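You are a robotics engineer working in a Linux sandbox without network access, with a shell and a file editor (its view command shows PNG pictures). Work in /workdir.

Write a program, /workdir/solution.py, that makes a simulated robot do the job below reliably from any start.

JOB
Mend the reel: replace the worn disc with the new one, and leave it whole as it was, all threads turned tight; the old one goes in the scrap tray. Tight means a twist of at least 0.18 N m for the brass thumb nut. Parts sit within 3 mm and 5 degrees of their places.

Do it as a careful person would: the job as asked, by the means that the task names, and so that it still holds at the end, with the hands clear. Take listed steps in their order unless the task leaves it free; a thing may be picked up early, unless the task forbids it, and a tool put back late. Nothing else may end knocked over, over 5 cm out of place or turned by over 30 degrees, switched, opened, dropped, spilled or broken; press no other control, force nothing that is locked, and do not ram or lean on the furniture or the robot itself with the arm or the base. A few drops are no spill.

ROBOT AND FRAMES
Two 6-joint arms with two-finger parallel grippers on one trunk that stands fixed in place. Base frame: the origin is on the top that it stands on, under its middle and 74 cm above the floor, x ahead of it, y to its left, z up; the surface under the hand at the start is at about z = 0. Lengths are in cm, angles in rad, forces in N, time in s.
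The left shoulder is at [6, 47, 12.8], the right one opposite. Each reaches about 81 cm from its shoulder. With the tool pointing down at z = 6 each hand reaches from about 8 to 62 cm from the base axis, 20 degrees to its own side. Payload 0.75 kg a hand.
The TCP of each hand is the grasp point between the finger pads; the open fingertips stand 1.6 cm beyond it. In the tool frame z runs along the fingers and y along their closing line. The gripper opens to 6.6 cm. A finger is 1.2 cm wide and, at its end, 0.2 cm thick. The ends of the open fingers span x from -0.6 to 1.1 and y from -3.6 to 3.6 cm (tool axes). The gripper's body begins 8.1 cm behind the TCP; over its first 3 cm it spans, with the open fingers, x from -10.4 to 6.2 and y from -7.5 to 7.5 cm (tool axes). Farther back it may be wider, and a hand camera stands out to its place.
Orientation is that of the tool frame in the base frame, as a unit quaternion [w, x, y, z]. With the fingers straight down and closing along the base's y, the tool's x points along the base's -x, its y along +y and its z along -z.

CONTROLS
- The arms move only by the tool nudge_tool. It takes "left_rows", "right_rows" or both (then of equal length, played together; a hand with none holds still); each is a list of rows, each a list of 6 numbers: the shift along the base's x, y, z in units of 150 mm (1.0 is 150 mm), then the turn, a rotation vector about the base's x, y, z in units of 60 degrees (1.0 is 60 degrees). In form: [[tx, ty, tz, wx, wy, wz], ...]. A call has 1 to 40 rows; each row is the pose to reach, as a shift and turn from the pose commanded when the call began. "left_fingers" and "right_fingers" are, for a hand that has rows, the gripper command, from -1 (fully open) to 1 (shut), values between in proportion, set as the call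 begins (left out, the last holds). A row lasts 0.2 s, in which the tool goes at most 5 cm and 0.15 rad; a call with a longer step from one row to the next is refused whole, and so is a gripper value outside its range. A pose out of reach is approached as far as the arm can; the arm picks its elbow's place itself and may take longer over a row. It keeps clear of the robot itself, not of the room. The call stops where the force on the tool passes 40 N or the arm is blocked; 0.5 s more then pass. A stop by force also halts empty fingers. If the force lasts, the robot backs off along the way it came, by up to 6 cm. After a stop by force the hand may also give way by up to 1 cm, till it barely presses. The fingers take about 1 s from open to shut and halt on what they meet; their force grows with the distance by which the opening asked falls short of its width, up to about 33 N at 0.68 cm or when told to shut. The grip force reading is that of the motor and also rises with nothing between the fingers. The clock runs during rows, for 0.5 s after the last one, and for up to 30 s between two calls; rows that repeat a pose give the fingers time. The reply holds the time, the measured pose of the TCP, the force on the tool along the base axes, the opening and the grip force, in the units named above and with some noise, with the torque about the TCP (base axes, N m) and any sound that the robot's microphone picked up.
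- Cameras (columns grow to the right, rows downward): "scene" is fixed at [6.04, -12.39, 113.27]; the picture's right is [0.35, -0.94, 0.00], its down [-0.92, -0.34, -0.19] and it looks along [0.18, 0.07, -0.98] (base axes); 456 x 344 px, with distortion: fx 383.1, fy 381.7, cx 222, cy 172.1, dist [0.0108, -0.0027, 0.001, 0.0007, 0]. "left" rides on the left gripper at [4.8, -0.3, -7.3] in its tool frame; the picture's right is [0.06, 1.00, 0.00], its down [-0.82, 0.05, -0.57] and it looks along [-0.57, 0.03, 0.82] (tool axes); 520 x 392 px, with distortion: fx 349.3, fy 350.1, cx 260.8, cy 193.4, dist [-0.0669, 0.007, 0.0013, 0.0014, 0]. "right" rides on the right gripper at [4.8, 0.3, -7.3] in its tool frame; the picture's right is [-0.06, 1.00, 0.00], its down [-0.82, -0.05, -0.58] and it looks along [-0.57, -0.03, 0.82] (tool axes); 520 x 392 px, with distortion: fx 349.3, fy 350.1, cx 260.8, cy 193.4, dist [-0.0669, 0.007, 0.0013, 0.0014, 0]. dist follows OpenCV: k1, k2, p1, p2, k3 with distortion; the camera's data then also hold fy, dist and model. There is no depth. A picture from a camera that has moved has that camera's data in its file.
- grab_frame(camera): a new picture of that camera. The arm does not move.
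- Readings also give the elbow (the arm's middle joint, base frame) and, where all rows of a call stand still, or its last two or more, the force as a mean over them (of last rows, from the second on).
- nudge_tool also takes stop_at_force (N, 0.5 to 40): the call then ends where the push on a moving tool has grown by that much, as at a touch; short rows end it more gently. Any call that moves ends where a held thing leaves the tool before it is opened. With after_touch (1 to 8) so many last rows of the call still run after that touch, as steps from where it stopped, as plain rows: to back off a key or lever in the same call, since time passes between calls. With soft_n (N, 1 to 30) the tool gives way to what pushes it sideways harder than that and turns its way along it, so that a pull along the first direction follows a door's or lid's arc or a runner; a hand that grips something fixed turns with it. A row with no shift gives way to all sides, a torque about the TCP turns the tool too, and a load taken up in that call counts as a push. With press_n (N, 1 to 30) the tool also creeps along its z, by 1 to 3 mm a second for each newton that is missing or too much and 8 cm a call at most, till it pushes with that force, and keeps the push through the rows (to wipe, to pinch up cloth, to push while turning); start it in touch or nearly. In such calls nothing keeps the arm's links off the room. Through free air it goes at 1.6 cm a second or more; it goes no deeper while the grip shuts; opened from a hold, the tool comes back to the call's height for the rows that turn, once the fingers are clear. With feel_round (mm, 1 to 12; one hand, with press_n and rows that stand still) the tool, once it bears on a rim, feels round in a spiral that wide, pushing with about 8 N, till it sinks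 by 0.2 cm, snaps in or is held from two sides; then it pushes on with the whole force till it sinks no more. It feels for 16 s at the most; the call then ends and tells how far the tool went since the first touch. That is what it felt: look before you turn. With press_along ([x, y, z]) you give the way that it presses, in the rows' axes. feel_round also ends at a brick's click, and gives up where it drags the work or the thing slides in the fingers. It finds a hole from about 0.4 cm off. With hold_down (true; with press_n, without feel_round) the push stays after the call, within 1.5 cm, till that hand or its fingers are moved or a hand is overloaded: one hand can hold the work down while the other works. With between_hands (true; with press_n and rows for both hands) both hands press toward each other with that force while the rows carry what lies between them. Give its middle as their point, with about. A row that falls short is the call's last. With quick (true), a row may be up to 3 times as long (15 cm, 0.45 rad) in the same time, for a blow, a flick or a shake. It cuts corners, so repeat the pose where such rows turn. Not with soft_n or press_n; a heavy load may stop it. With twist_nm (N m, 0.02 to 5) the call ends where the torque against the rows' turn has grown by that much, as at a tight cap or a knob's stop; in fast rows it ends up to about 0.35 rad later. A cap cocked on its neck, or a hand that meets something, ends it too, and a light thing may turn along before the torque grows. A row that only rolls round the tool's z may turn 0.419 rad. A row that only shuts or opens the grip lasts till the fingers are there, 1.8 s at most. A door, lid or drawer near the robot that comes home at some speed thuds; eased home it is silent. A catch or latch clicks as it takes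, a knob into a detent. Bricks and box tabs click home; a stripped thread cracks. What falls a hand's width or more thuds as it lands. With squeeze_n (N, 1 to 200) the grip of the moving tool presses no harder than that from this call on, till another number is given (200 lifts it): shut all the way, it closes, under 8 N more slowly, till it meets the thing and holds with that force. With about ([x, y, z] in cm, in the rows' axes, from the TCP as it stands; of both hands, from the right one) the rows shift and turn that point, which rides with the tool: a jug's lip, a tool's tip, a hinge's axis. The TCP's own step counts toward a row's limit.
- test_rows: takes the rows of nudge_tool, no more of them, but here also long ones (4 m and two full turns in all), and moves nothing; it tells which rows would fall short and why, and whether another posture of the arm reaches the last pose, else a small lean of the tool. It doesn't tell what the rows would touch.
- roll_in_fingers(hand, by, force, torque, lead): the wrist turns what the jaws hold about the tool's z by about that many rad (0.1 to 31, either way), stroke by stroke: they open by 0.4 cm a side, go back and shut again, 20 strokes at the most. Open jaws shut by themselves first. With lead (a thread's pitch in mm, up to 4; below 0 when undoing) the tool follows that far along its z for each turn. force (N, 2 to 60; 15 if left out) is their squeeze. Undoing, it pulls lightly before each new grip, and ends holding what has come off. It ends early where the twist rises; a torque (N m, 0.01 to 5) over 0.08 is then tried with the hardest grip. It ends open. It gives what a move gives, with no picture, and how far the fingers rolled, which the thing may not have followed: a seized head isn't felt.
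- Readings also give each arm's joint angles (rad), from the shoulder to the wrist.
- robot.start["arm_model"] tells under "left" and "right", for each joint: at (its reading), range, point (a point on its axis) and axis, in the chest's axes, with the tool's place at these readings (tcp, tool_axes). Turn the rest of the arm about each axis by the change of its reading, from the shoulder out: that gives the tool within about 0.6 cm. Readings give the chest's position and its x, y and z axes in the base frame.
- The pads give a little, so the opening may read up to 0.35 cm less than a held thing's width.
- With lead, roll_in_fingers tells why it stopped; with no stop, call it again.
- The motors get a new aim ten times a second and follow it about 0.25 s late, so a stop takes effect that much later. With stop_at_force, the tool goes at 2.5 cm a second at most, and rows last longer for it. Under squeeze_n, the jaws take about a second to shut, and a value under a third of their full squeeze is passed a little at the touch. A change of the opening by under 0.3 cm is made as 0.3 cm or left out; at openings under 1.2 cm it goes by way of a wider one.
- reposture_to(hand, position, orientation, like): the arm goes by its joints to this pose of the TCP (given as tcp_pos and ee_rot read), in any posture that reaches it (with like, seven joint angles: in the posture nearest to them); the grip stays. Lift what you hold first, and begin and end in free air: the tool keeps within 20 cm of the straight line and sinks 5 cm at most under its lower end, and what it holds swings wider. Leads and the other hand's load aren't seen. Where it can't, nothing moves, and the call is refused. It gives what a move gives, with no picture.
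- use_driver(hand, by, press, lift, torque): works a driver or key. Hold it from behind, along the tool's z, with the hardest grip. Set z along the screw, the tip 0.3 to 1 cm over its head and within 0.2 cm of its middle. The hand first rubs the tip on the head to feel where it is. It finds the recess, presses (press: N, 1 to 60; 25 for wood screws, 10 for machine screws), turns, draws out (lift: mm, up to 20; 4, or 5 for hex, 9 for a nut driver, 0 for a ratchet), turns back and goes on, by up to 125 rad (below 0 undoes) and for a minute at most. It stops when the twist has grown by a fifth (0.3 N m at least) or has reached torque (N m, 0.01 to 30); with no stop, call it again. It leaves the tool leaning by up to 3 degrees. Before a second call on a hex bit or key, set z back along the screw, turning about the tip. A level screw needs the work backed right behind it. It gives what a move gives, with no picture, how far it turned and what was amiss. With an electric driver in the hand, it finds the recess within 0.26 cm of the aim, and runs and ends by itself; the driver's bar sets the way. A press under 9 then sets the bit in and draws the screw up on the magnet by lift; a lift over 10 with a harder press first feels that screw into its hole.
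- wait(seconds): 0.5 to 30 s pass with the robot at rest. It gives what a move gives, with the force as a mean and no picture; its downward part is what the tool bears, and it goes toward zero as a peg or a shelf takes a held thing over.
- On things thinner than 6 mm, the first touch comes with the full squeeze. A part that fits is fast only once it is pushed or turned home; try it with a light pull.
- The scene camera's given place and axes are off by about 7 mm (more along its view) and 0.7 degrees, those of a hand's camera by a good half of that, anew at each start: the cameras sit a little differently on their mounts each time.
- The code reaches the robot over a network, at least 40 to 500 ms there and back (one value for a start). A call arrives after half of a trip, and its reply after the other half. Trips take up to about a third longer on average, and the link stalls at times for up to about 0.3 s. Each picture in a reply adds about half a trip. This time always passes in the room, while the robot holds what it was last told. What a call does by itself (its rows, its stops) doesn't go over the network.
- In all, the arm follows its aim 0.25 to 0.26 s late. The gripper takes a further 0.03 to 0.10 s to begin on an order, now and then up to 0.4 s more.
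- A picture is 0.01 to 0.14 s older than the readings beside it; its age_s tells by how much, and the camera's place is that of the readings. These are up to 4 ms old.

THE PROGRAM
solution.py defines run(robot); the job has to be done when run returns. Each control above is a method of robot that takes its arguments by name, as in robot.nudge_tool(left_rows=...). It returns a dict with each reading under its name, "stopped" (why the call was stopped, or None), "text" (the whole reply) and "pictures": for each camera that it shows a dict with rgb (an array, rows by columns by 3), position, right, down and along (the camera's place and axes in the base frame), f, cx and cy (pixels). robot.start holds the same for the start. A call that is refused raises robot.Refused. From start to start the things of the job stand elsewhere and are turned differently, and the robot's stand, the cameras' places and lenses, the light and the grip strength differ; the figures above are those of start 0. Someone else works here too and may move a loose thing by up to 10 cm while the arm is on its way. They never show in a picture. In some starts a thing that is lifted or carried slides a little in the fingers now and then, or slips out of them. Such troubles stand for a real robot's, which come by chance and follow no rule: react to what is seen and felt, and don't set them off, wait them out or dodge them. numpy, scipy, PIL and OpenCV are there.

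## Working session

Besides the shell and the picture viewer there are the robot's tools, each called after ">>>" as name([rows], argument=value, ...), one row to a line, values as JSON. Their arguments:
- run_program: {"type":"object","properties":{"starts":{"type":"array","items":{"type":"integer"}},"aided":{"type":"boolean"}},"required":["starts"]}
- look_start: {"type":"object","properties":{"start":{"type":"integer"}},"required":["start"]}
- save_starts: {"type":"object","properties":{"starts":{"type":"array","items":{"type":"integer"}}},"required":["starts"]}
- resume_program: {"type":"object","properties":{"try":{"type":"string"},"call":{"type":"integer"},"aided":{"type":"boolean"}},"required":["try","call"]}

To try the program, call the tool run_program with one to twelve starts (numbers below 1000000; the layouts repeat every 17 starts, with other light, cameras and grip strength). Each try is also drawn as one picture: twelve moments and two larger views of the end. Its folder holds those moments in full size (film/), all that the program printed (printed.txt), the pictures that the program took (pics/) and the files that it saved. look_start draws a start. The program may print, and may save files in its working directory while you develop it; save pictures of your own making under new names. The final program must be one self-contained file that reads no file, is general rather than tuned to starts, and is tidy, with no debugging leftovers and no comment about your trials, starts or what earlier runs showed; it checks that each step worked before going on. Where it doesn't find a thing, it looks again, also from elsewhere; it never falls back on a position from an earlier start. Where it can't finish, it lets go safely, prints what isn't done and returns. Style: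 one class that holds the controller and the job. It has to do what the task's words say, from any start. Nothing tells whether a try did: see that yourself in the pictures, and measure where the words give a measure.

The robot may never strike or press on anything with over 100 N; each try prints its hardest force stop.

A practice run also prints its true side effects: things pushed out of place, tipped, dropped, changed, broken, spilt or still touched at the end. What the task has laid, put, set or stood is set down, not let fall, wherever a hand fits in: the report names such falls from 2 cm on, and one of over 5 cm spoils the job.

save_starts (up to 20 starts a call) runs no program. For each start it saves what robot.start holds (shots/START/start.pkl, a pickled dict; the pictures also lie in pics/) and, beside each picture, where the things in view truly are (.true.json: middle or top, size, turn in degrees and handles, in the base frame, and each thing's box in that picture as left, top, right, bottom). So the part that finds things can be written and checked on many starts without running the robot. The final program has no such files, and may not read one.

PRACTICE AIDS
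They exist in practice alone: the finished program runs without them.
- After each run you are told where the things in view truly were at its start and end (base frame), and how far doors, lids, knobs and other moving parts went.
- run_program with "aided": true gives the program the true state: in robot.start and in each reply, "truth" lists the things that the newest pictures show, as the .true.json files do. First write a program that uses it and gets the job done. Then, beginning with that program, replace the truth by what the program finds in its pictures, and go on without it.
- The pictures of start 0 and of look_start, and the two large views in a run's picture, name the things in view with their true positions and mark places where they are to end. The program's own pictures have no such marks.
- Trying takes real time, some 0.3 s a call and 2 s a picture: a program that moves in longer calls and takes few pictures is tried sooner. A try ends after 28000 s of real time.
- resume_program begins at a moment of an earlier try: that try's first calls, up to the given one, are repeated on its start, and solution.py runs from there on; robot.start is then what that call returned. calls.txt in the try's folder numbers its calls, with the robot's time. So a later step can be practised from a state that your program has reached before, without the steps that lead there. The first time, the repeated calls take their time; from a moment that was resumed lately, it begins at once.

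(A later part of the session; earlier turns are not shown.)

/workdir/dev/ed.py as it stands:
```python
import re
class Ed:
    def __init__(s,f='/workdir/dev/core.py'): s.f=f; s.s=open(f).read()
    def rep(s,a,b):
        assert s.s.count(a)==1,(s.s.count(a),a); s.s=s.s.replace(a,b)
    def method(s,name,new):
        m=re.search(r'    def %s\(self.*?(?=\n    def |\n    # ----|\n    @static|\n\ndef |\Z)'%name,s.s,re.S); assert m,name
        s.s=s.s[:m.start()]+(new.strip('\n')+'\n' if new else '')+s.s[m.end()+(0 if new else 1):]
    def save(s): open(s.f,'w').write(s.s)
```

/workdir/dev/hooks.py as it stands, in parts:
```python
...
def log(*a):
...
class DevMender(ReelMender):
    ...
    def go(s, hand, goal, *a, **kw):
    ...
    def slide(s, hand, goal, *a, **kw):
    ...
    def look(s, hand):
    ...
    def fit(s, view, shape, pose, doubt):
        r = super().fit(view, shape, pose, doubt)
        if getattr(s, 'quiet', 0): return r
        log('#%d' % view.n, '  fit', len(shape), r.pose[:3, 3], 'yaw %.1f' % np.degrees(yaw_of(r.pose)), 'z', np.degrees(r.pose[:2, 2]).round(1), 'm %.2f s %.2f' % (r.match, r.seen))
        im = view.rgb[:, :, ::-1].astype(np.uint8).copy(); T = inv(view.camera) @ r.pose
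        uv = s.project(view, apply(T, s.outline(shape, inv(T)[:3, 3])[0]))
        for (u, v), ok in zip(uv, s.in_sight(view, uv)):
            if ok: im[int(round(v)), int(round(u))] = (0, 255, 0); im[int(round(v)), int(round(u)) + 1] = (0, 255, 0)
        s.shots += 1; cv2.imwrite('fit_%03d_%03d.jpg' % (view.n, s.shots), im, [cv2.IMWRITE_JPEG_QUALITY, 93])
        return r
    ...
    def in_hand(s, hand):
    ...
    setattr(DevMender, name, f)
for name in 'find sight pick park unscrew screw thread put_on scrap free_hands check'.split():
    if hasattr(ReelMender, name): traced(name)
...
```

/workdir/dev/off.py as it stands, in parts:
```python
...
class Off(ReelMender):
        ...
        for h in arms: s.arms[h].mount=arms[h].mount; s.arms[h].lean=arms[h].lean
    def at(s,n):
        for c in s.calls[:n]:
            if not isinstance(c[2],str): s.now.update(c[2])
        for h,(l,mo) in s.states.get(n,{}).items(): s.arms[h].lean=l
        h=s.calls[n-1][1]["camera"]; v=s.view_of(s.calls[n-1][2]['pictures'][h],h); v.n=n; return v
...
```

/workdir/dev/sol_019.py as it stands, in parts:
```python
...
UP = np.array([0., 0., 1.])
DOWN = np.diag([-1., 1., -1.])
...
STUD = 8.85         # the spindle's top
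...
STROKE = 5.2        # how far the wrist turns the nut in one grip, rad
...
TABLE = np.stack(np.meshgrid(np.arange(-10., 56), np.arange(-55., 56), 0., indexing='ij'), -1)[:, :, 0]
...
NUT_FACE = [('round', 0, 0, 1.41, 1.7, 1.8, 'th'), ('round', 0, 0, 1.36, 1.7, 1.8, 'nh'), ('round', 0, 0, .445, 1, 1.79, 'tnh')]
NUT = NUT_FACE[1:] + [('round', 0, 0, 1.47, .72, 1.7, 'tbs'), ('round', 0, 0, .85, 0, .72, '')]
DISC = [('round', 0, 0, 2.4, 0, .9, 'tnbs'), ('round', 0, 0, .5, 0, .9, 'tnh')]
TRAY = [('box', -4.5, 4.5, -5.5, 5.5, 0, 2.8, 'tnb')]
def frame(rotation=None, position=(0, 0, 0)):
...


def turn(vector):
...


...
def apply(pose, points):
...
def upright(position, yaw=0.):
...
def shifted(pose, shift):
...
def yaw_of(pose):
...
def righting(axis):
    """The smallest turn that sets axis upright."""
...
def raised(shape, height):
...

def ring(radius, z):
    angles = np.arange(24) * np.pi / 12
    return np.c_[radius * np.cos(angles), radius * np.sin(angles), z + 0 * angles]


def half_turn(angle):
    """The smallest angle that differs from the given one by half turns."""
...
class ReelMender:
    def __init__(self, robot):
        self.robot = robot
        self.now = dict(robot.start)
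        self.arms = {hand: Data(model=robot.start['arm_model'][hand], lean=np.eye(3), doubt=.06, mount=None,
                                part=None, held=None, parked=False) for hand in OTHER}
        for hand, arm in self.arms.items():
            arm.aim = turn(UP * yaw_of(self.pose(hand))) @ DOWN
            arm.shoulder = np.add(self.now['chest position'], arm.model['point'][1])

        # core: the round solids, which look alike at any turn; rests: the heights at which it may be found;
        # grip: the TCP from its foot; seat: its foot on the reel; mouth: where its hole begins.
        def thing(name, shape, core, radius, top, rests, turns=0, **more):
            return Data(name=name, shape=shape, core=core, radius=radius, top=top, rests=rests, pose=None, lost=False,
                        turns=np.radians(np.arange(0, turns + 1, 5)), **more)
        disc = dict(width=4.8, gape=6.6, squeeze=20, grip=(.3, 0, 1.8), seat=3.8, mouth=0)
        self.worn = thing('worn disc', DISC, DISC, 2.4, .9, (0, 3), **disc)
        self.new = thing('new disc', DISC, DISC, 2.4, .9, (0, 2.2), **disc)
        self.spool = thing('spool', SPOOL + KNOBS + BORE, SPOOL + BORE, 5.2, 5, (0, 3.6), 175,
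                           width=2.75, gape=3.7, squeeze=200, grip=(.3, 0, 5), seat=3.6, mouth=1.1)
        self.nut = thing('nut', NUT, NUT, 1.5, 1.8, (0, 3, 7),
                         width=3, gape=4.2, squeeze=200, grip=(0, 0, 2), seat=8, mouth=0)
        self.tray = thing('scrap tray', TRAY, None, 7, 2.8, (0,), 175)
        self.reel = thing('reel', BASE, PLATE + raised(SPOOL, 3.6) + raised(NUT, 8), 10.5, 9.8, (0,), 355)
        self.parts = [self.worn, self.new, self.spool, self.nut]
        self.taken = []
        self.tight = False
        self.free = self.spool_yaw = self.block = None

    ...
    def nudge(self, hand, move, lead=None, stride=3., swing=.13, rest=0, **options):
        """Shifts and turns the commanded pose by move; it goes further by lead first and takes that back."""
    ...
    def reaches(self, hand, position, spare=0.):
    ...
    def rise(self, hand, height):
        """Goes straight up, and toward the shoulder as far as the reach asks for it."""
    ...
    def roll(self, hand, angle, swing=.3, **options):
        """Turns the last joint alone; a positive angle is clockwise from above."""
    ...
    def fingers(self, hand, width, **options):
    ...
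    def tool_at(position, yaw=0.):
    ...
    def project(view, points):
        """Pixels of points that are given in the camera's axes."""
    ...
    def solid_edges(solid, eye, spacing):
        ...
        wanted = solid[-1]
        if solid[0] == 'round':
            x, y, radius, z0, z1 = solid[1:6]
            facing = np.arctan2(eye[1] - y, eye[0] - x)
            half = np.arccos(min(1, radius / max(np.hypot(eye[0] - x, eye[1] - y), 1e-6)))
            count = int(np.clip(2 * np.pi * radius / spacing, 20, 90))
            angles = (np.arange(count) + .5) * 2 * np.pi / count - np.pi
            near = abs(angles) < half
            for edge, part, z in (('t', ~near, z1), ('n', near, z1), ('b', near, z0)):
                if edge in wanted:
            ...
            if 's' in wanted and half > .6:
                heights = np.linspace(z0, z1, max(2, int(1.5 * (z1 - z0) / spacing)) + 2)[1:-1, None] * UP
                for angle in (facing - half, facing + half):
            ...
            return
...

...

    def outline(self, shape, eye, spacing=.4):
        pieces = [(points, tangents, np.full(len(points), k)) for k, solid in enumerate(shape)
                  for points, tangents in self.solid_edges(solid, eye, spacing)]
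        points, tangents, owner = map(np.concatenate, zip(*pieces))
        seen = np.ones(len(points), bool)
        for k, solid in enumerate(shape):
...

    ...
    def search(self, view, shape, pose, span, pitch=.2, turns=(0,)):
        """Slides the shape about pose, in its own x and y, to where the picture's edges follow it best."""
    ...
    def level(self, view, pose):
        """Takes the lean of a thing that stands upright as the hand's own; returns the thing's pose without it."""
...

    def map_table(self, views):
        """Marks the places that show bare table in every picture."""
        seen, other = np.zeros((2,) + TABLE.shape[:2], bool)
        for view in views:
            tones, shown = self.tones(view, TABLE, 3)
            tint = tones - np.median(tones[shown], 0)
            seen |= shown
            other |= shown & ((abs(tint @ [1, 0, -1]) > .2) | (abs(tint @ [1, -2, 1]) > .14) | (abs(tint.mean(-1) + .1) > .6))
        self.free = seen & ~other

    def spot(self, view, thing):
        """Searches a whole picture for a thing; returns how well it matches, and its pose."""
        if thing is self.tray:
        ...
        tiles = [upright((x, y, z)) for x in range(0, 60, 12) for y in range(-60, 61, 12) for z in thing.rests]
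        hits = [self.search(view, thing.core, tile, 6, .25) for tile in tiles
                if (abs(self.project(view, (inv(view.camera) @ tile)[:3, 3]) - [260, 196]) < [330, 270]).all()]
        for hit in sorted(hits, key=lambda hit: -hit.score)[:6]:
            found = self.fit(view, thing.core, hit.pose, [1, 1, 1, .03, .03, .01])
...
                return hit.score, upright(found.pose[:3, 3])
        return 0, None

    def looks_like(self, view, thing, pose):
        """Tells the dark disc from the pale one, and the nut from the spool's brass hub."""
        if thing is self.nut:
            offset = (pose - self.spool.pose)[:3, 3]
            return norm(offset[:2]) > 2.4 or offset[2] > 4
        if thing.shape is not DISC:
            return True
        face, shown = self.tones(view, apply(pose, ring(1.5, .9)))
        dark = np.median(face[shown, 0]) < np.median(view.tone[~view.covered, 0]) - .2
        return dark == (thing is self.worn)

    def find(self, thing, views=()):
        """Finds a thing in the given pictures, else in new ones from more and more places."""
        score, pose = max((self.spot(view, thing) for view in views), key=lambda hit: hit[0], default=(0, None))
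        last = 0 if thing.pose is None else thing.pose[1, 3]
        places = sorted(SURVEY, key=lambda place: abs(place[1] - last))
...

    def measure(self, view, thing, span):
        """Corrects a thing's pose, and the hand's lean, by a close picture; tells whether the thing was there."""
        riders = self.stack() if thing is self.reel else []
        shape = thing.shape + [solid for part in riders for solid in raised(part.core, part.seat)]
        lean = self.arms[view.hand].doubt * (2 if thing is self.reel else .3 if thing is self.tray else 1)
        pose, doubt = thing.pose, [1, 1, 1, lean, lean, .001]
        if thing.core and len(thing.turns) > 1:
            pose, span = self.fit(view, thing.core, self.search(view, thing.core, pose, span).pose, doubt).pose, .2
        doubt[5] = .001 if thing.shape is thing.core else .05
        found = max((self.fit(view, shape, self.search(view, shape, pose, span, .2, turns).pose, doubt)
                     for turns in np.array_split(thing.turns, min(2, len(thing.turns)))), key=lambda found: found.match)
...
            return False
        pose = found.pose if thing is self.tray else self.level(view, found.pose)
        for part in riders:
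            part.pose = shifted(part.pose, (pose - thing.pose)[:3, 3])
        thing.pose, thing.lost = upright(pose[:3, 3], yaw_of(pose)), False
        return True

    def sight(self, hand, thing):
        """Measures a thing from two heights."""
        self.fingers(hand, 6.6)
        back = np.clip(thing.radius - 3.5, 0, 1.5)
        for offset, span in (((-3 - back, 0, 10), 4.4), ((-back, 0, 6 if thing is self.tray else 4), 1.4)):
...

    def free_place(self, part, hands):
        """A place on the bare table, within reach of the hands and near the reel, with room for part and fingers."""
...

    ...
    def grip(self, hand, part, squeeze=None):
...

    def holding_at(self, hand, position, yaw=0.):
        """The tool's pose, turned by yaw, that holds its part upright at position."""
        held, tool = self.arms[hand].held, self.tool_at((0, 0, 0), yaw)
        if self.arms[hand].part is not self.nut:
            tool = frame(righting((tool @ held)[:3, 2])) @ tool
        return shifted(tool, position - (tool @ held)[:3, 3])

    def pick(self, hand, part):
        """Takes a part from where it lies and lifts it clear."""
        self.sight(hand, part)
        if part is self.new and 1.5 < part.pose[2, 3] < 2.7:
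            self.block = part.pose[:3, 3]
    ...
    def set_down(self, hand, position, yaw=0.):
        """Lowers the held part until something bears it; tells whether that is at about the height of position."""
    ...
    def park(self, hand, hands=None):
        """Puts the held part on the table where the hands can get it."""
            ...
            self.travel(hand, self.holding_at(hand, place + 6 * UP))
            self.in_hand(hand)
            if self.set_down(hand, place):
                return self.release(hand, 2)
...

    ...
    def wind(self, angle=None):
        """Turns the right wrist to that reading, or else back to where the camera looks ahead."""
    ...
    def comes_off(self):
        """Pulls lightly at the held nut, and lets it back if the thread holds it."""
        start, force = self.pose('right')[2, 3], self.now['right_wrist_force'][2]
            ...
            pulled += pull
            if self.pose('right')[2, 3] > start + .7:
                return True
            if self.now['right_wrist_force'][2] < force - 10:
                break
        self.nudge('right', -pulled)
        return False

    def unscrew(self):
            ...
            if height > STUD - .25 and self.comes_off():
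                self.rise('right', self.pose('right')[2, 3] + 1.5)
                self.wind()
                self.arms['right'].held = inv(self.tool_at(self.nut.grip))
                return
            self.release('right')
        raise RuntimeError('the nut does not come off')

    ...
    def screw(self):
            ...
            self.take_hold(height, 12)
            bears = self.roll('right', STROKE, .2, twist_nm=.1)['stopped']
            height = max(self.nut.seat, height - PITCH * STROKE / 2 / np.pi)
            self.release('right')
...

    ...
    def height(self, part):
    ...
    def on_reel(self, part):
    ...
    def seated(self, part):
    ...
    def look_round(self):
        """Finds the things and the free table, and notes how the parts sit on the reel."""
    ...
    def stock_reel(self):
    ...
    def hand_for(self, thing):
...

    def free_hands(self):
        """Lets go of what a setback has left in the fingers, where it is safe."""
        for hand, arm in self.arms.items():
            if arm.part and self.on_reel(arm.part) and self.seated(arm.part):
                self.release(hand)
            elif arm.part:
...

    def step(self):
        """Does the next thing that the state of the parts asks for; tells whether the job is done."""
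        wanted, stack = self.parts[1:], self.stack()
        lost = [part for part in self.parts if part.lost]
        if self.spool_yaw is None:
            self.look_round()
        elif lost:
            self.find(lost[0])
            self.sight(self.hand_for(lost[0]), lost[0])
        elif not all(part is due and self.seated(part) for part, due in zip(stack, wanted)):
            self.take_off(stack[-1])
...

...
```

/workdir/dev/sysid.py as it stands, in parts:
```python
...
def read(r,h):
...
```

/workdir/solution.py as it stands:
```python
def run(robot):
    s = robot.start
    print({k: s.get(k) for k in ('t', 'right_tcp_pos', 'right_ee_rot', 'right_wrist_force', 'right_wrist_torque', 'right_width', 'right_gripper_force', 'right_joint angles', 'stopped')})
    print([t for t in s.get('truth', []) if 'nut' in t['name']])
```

View /workdir/viz/m.png

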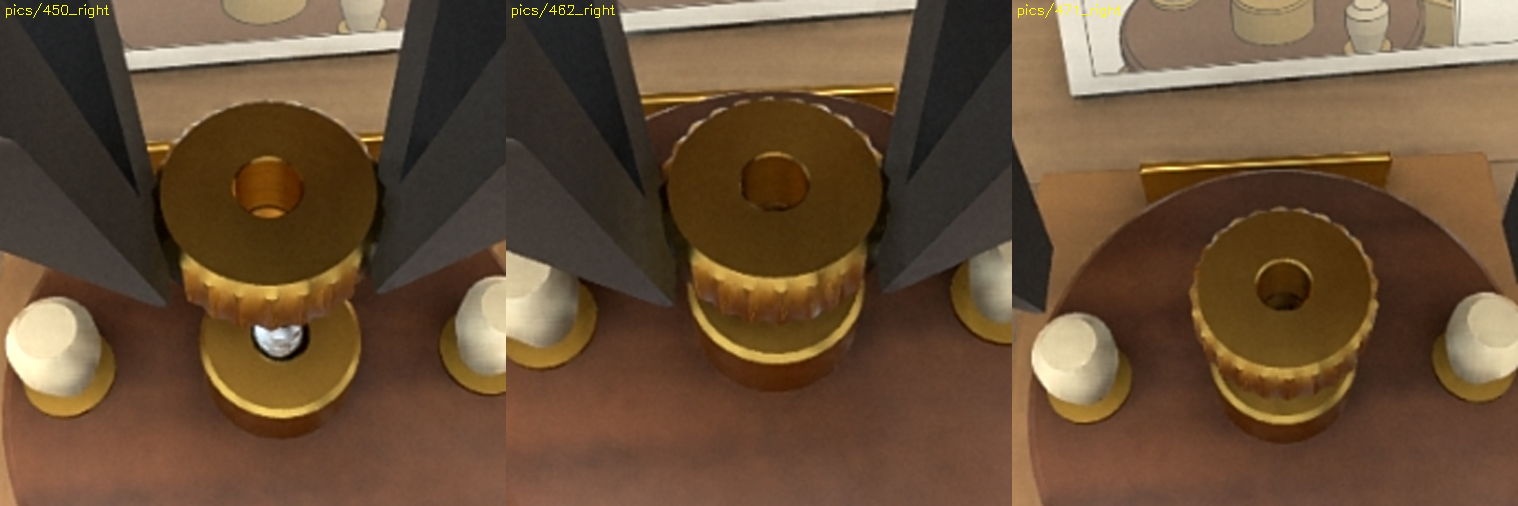

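```bash
cd /workdir && cp dev/sol_019.py solution.py && cat > dev/t.py <<'E'
from ed import Ed
e=Ed()
e.rep("""('round', 0, 0, 1.47, .72, 1.7, 'tbs'), ('round', 0, 0, .85, 0, .72, '')]
""","""('round', 0, 0, 1.47, .72, 1.7, 'tbs'), ('round', 0, 0, .85, 0, .72, 'tnbs'),
                      ('round', 0, 0, .445, .01, .8, 'tnh')]
""")
e.rep('''def ring(radius, z):''','''def fallen_nut(tilt, height):
    """The nut tipped toward x, with its head's middle at that height, and the turns at which to look for it."""
    rotation = turn([0, tilt, 0])
    shape = Data(solids=NUT, lie=frame(rotation, height * UP - 1.26 * rotation[:, 2]))
    return tilt, shape, np.radians(np.arange(0, 360 if tilt < np.pi else 1, 20))


def ring(radius, z):''')
e.rep("""        def thing(name, shape, core, radius, top, rests, turns=0, **more):
            return Data(name=name, shape=shape, core=core, radius=radius, top=top, rests=rests, pose=None, lost=False,
                        turns=np.radians(np.arange(0, turns + 1, 5)), **more)
""","""        def thing(name, shape, core, radius, top, rests, turns=0, falls=(), **more):
            return Data(name=name, shape=shape, core=core, radius=radius, top=top, rests=rests, falls=falls,
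                        turns=np.radians(np.arange(0, turns + 1, 5)), pose=None, tilt=0, lost=False, misses=0, **more)
""")
e.rep("""        self.nut = thing('nut', NUT, NUT, 1.5, 1.8, (0, 3, 7),
""","""        self.nut = thing('nut', NUT, NUT, 1.5, 1.8, (0, 3, 7),
                         falls=[fallen_nut(.855, 1.47), fallen_nut(np.pi / 2, 1.47), fallen_nut(np.pi, .54)],
""")
e.rep("self.free = self.spool_yaw = self.block = None","self.free = self.wood = self.spool_yaw = self.block = None")
e.rep("""            x, y, radius, z0, z1 = solid[1:6]
            facing""","""            x, y, radius, z0, z1 = solid[1:6]
            end_on = not z0 < eye[2] < z1
            if eye[2] < z0:
                z0, z1 = z1, z0
            facing""")
e.rep("(('t', ~near, z1), ('n', near, z1)","(('t', ~near & end_on, z1), ('n', near, z1)")
e.rep("max(2, int(1.5 * (z1 - z0) / spacing))","max(2, int(1.5 * abs(z1 - z0) / spacing))")
e.rep("""    def outline(self, shape, eye, spacing=.4):
""","""    def outline(self, shape, eye, spacing=.4):
        if isinstance(shape, Data):
            points, tangents = self.outline(shape.solids, apply(inv(shape.lie), eye), spacing)
            return apply(shape.lie, points), tangents @ shape.lie[:3, :3].T
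""")
e.method('map_table','''
    def map_table(self, views):
        """Notes the table's colour, and marks the places that show bare table in every picture."""
        seen, other = np.zeros((2,) + TABLE.shape[:2], bool)
        for view in views:
            tones, shown = self.tones(view, TABLE, 3)
            self.wood[view.hand] = np.median(tones[shown], 0)
            tint = tones - self.wood[view.hand]
            seen |= shown
            other |= shown & ((abs(tint @ [1, 0, -1]) > .2) | (abs(tint @ [1, -2, 1]) > .14) | (abs(tint.mean(-1) + .1) > .6))
        self.free = seen & ~other
''')
e.rep("self.free = self.wood = self.spool_yaw","self.wood = {}\n        self.free = self.spool_yaw")
e.rep("""        hits = [self.search(view, thing.core, tile, 6, .25) for tile in tiles
                if (abs(self.project(view, (inv(view.camera) @ tile)[:3, 3]) - [260, 196]) < [330, 270]).all()]
        for hit in sorted(hits, key=lambda hit: -hit.score)[:6]:
            found = self.fit(view, thing.core, hit.pose, [1, 1, 1, .03, .03, .01])
            if hit.score > .3 and found.match > .75 and found.seen > .6 and self.looks_like(view, thing, found.pose):
                return hit.score, upright(found.pose[:3, 3])
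        return 0, None
""","""        tiles = [tile for tile in tiles
                 if (abs(self.project(view, (inv(view.camera) @ tile)[:3, 3]) - [260, 196]) < [330, 270]).all()]
        for _, shape, turns in [(0, thing.core, (0,)), *thing.falls[::-1]]:
            hits = [self.search(view, shape, tile, 6, .25, turns) for tile in tiles]
            for hit in sorted(hits, key=lambda hit: -hit.score)[:8]:
                found = self.fit(view, shape, hit.pose, [1, 1, 1, .03, .03, .15 if len(turns) > 1 else .01])
                if hit.score > .3 and found.match > .75 and found.seen > .6 and self.looks_like(view, thing, found.pose):
                    return hit.score, upright(found.pose[:3, 3])
        return 0, None
""")
e.method('looks_like','''
    def looks_like(self, view, thing, pose):
        """Tells the parts from the leaflet's drawings, the nut from the spool's hub, and the dark disc from the pale one."""
        if thing is self.reel or thing is self.tray:
            return True
        around, shown = self.tones(view, apply(pose, ring(thing.radius + .7, 0)))
        if np.sum(shown & ((around - self.wood[view.hand]) @ [1, 0, -1] < -.2)) > .6 * shown.sum():
            return False
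        if thing is self.nut:
            offset = (pose - self.spool.pose)[:3, 3]
            return norm(offset[:2]) > 2.4 or offset[2] > 4
        face, shown = self.tones(view, apply(pose, ring(1.5, .9)))
        dark = np.median(face[shown, 0]) < np.median(view.tone[~view.covered, 0]) - .2
        return thing is self.spool or dark == (thing is self.worn)
''')
e.method('measure','''
    def measure(self, view, thing, span):
        """Corrects a thing's pose, and the hand's lean, by a close picture; tells whether the thing was there."""
        riders = self.stack() if thing is self.reel else []
        whole = thing.shape + [solid for part in riders for solid in raised(part.core, part.seat)]
        lean = self.arms[view.hand].doubt * (2 if thing is self.reel else .3 if thing is self.tray else 1)
        pose, doubt = thing.pose, [1, 1, 1, lean, lean]
        if thing.core and len(thing.turns) > 1:
            pose, span = self.fit(view, thing.core, self.search(view, thing.core, pose, span).pose, doubt + [.001]).pose, .2
        fits = []
        halves = np.array_split(thing.turns, min(2, len(thing.turns)))
        for tilt, shape, turns in [(0, whole, half) for half in halves] + list(thing.falls):
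            yaw = .15 if len(turns) > 1 or thing is self.reel else .001
            fits.append((self.fit(view, shape, self.search(view, shape, pose, span, .2, turns).pose, doubt + [yaw]), tilt))
        found, tilt = max(fits, key=lambda fit: fit[0].match * self.looks_like(view, thing, fit[0].pose))
        if found.match < (.68 if thing is self.reel else .6) or found.seen < .3 or not self.looks_like(view, thing, found.pose):
            return False
        pose = found.pose if thing is self.tray or tilt else self.level(view, found.pose)
        for part in riders:
            part.pose = shifted(part.pose, (pose - thing.pose)[:3, 3])
        thing.pose, thing.tilt, thing.lost = upright(pose[:3, 3], yaw_of(pose)), tilt, False
        return True
''')
e.method('free_place','''
    def room(self, part):
        """How far each place on the table is from all but the part; for a fallen nut, how far a leaning hand is."""
        room = cv2.distanceTransform(np.uint8(self.free), cv2.DIST_L2, 5) - 1.5
        things = [(thing.pose[:3, 3], thing.radius) for thing in (self.reel, self.tray, *self.parts) if thing is not part]
        for position, radius in things + [(self.block, 6), (np.zeros(3), 11)] + self.taken:
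            room = np.minimum(room, norm((TABLE - position)[..., :2], axis=-1) - radius)
        return np.min([np.roll(room, shift, 0) for shift in ((-12, -6, 0, 5, 10) if part.tilt else (0,))], 0)

    def free_place(self, part, hands):
        """A place on the bare table, within reach of the hands and near the reel, with room for part and fingers."""
        room, spare = self.room(part), 8 if part.tilt else 0
        score = np.minimum(room - max(part.radius, 3.5), 4) - .06 * norm(TABLE - self.reel.pose[:3, 3], axis=-1)
        for hand in hands:
            too_near = norm(TABLE - self.arms[hand].shoulder, axis=-1) < 25 + spare
            score[too_near | ~self.reaches(hand, TABLE + 15 * UP, 1 + spare)] = -np.inf
        best = np.unravel_index(score.argmax(), score.shape)
        if not room[best] > part.radius:
            raise LookupError(f'there is no room to put the {part.name} down')
        return TABLE[best]
''')
e.method('holding_at','''
    def holding_at(self, hand, position, yaw=0.):
        """The tool's pose, turned by yaw, that holds its part at position, upright or as nearly so as the table lets it."""
        part, held, tool = self.arms[hand].part, self.arms[hand].held, self.tool_at((0, 0, 0), yaw)
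        axis = (tool @ held)[:3, :3] @ [np.sin(part.tilt), 0, np.cos(part.tilt)]
        if part.tilt:
            tool = frame(turn([0, np.clip(-np.arctan2(axis[0], axis[2]), -.8, .6), 0])) @ tool
        elif part is not self.nut:
            tool = frame(righting(axis)) @ tool
        return shifted(tool, position - (tool @ held)[:3, 3])
''')
e.method('pick','''
    def grasp_of(self, hand, part):
        """The tool's pose for taking a part; it leans back for a nut that lies on its face, where there is room."""
        position = part.pose[:3, 3]
        cell = norm(TABLE - position, axis=-1).argmin()
        if part.tilt == np.pi and self.room(part).flat[cell] > 3 and self.reaches(hand, position + 15 * UP, 6):
            grasp = frame(turn([0, .6, 0]) @ DOWN, (.8, 0, 1.85))
            self.go(hand, shifted(grasp, position + 4 * UP))
            if not self.measure(self.look(hand), part, 1.4):
                raise RuntimeError('the nut is not to be seen')
            return shifted(grasp, part.pose[:3, 3])
        yaw = half_turn(yaw_of(part.pose) if part is self.spool or 0 < part.tilt < np.pi else part.misses)
        return self.tool_at(position + turn(UP * yaw) @ part.grip, yaw)

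    def pick(self, hand, part):
        """Takes a part from where it lies and lifts it clear."""
        tilt = part.tilt
        self.sight(hand, part)
        if part.tilt != tilt:
            raise RuntimeError(f'the {part.name} has turned over')
        if part is self.new and 1.5 < part.pose[2, 3] < 2.7:
            self.block = part.pose[:3, 3]
        goal = self.grasp_of(hand, part)
        lift = STUD + .7 - part.seat if self.on_reel(part) else 2.
        self.fingers(hand, part.gape)
        self.go(hand, shifted(goal, (3 if tilt else 2) * UP), .15)
        if self.slide(hand, shifted(goal, .3 * UP), .4, force=9) > .3:
            part.misses += 1
            raise RuntimeError(f'the fingers do not get down round the {part.name}')
        self.go(hand, goal, .12)
        self.grip(hand, part)
        if self.slide(hand, shifted(self.pose(hand), lift * UP), .5, .1, 20) > .3:
            raise RuntimeError(f'the {part.name} does not come up')
''')
e.rep("""            self.in_hand(hand)
            if self.set_down(hand, place):""","""            if not part.tilt:
                self.in_hand(hand)
            if self.set_down(hand, place):""")
e.rep("""            if self.pose('right')[2, 3] > start + .7:
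                return True
""","""            if self.pose('right')[2, 3] > start + .7:
                self.rise('right', start + 2.3)
                self.wind()
                self.arms['right'].held = inv(self.tool_at(self.nut.grip))
                return True
""")
e.rep('''"""Pulls lightly at the held nut, and lets it back if the thread holds it."""''','''"""Pulls lightly at the held nut; lifts it clear if it follows, and lets it back if the thread holds it."""''')
e.rep("""                self.rise('right', self.pose('right')[2, 3] + 1.5)
                self.wind()
                self.arms['right'].held = inv(self.tool_at(self.nut.grip))
                return
""","""                return
""")
e.rep("""            bears = self.roll('right', STROKE, .2, twist_nm=.1)['stopped']
""","""            if stroke == 0:
                self.nudge('right', np.r_[-.3 * UP, 0, 0, 0], rest=1)
            bears = self.roll('right', STROKE, .2, twist_nm=.1)['stopped']
            if stroke == 0 and self.comes_off():
                raise RuntimeError('the nut has not caught the thread')
""")
e.rep("""            if arm.part and self.on_reel(arm.part) and self.seated(arm.part):
""","""            if arm.part and self.on_reel(arm.part) and \\
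                    (not self.comes_off() if arm.part is self.nut else self.seated(arm.part)):
""")
e.rep('''    def free_hands(self):''','''    def clear_away(self, part):
        """Moves a dropped part to the bare table; a fallen nut is turned toward upright on the way."""
        hand = self.hand_for(part)
        self.pick(hand, part)
        self.park(hand)
        self.sight(hand, part)

    def free_hands(self):''')
e.rep("""        if self.spool_yaw is None:
            self.look_round()
        elif lost:
            self.find(lost[0])
            self.sight(self.hand_for(lost[0]), lost[0])
""","""        astray = [part for part in (self.nut, self.spool) if part.tilt or (self.height(part) > 1.4 and not self.on_reel(part))]
        if lost:
            self.find(lost[0])
            self.sight(self.hand_for(lost[0]), lost[0])
        elif astray:
            self.clear_away(astray[0])
""")
e.rep("""        wanted, stack = self.parts[1:], self.stack()
""","""        if self.spool_yaw is None:
            self.look_round()
        wanted, stack = self.parts[1:], self.stack()
""")
e.save()
E
(cd dev && python t.py) && python - <<'E'
s=open('/workdir/dev/hooks.py').read()
s=s.replace("'  fit', len(shape),","'  fit', len(shape) if isinstance(shape, list) else 'T%d' % np.degrees(np.arccos(shape.lie[2, 2])),")
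s=s.replace("free_hands check'","free_hands check clear_away'")
open('/workdir/dev/hooks.py','w').write(s)
s=open('/workdir/dev/off.py').read()
s=s.replace("    def at(s,n):","""    def survey_views(s):
        ns=[n for n,c in enumerate(s.calls,1) if c[0]=='grab_frame' and (s.calls[n-2][0]=='grab_frame' or 'fingers' not in str(s.calls[n-2][1].keys()))][:4]
        vs=[s.at(n) for n in ns]; s.map_table(vs); return vs
    def at(s,n):""")
open('/workdir/dev/off.py','w').write(s)
E
cat > dev/t2.py <<'E'
import glob,re,sys,time,collections
sys.path.insert(0,'dev')
from off import *
for d in sorted(glob.glob('runs/018_start*')):
    L=open(d+'/log.txt').read(); o=Off(d); o.survey_views(); out=[]
    f=o.fit; M=[]
    def fit(*a): r=f(*a); M.append(r.match); return r
    o.fit=fit; t0=time.time()
    o.reel.pose=upright(np.fromstring(re.findall(r'fit 20 \[(.*?)\]',L)[-1],sep=' ')); o.stock_reel()
    for n,p,m in re.findall(r'#(\d+)   fit 4 \[(.*?)\].* m (\S+)',L):
        v=o.at(int(n)); o.nut.pose=upright(np.fromstring(p,sep=' ')); M.clear()
        ok=o.measure(v,o.nut,1.4); out.append('%d%d %.2f/%.2f'%(ok,o.nut.tilt>0,M[0],max(M[1:])))
    o.new.pose=upright([*o.st['truth'][0]['centre']]); o.block=o.new.pose[:3,3]; o.tray.pose=upright([t for c in o.calls if not isinstance(c[2],str) for t in c[2].get('truth',[]) if t['name']=='scrap tray'][0]['centre'])
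    o.nut.tilt=1; p=o.free_place(o.nut,['right']); r=o.room(o.nut).flat[norm(TABLE-p,axis=-1).argmin()]
    print(d[9:],out,'%.1fs'%(time.time()-t0),p,'room %.1f'%r,'wood %.2f'%(o.wood['right']@[1,0,-1]))
E
python dev/t2.py
```

```text
start11 ['10 0.90/0.74', '10 0.91/0.58', '10 0.96/0.74', '10 0.97/0.65'] 0.7s [ 29. -23.   0.] room 3.5 wood 0.36
start13 ['10 0.96/0.74', '10 0.90/0.64', '10 0.93/0.75', '10 0.86/0.67'] 0.7s [ 10. -15.   0.] room 2.5 wood 0.44
start17 ['10 0.95/0.76', '10 0.89/0.64', '10 0.81/0.75', '10 0.87/0.68'] 0.7s [22. -4.  0.] room 1.6 wood 0.42
start18 ['10 0.97/0.76', '10 0.93/0.59', '10 0.90/0.72', '10 0.84/0.70'] 0.7s [26. -7.  0.] room 5.7 wood 0.48
start19 ['10 0.84/0.73', '10 0.88/0.61', '10 0.90/0.68', '10 0.94/0.69'] 0.7s [ 20. -15.   0.] room 6.7 wood 0.44
start20 ['10 0.94/0.77', '10 0.84/0.56', '10 0.94/0.65', '10 0.90/0.54'] 0.7s [26. -6.  0.] room 4.6 wood 0.50
start21 ['10 0.94/0.74', '10 0.90/0.58', '10 0.91/0.71', '10 0.93/0.65'] 0.7s [ 27. -11.   0.] room 4.5 wood 0.37
start22 ['10 0.93/0.69', '10 0.86/0.61', '10 0.82/0.75', '10 0.83/0.71'] 0.7s [ 11. -16.   0.] room 1.7 wood 0.31Traceback (most recent call last):
  File "/workdir/dev/t2.py", line 14, in <module>
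    o.nut.tilt=1; p=o.free_place(o.nut,['right']); r=o.room(o.nut).flat[norm(TABLE-p,axis=-1).argmin()]
                    ~~~~~~~~~~~~^^^^^^^^^^^^^^^^^
  File "/workdir/dev/core.py", line 631, in free_place
    raise LookupError(f'there is no room to put the {part.name} down')
LookupError: there is no room to put the nut down
```

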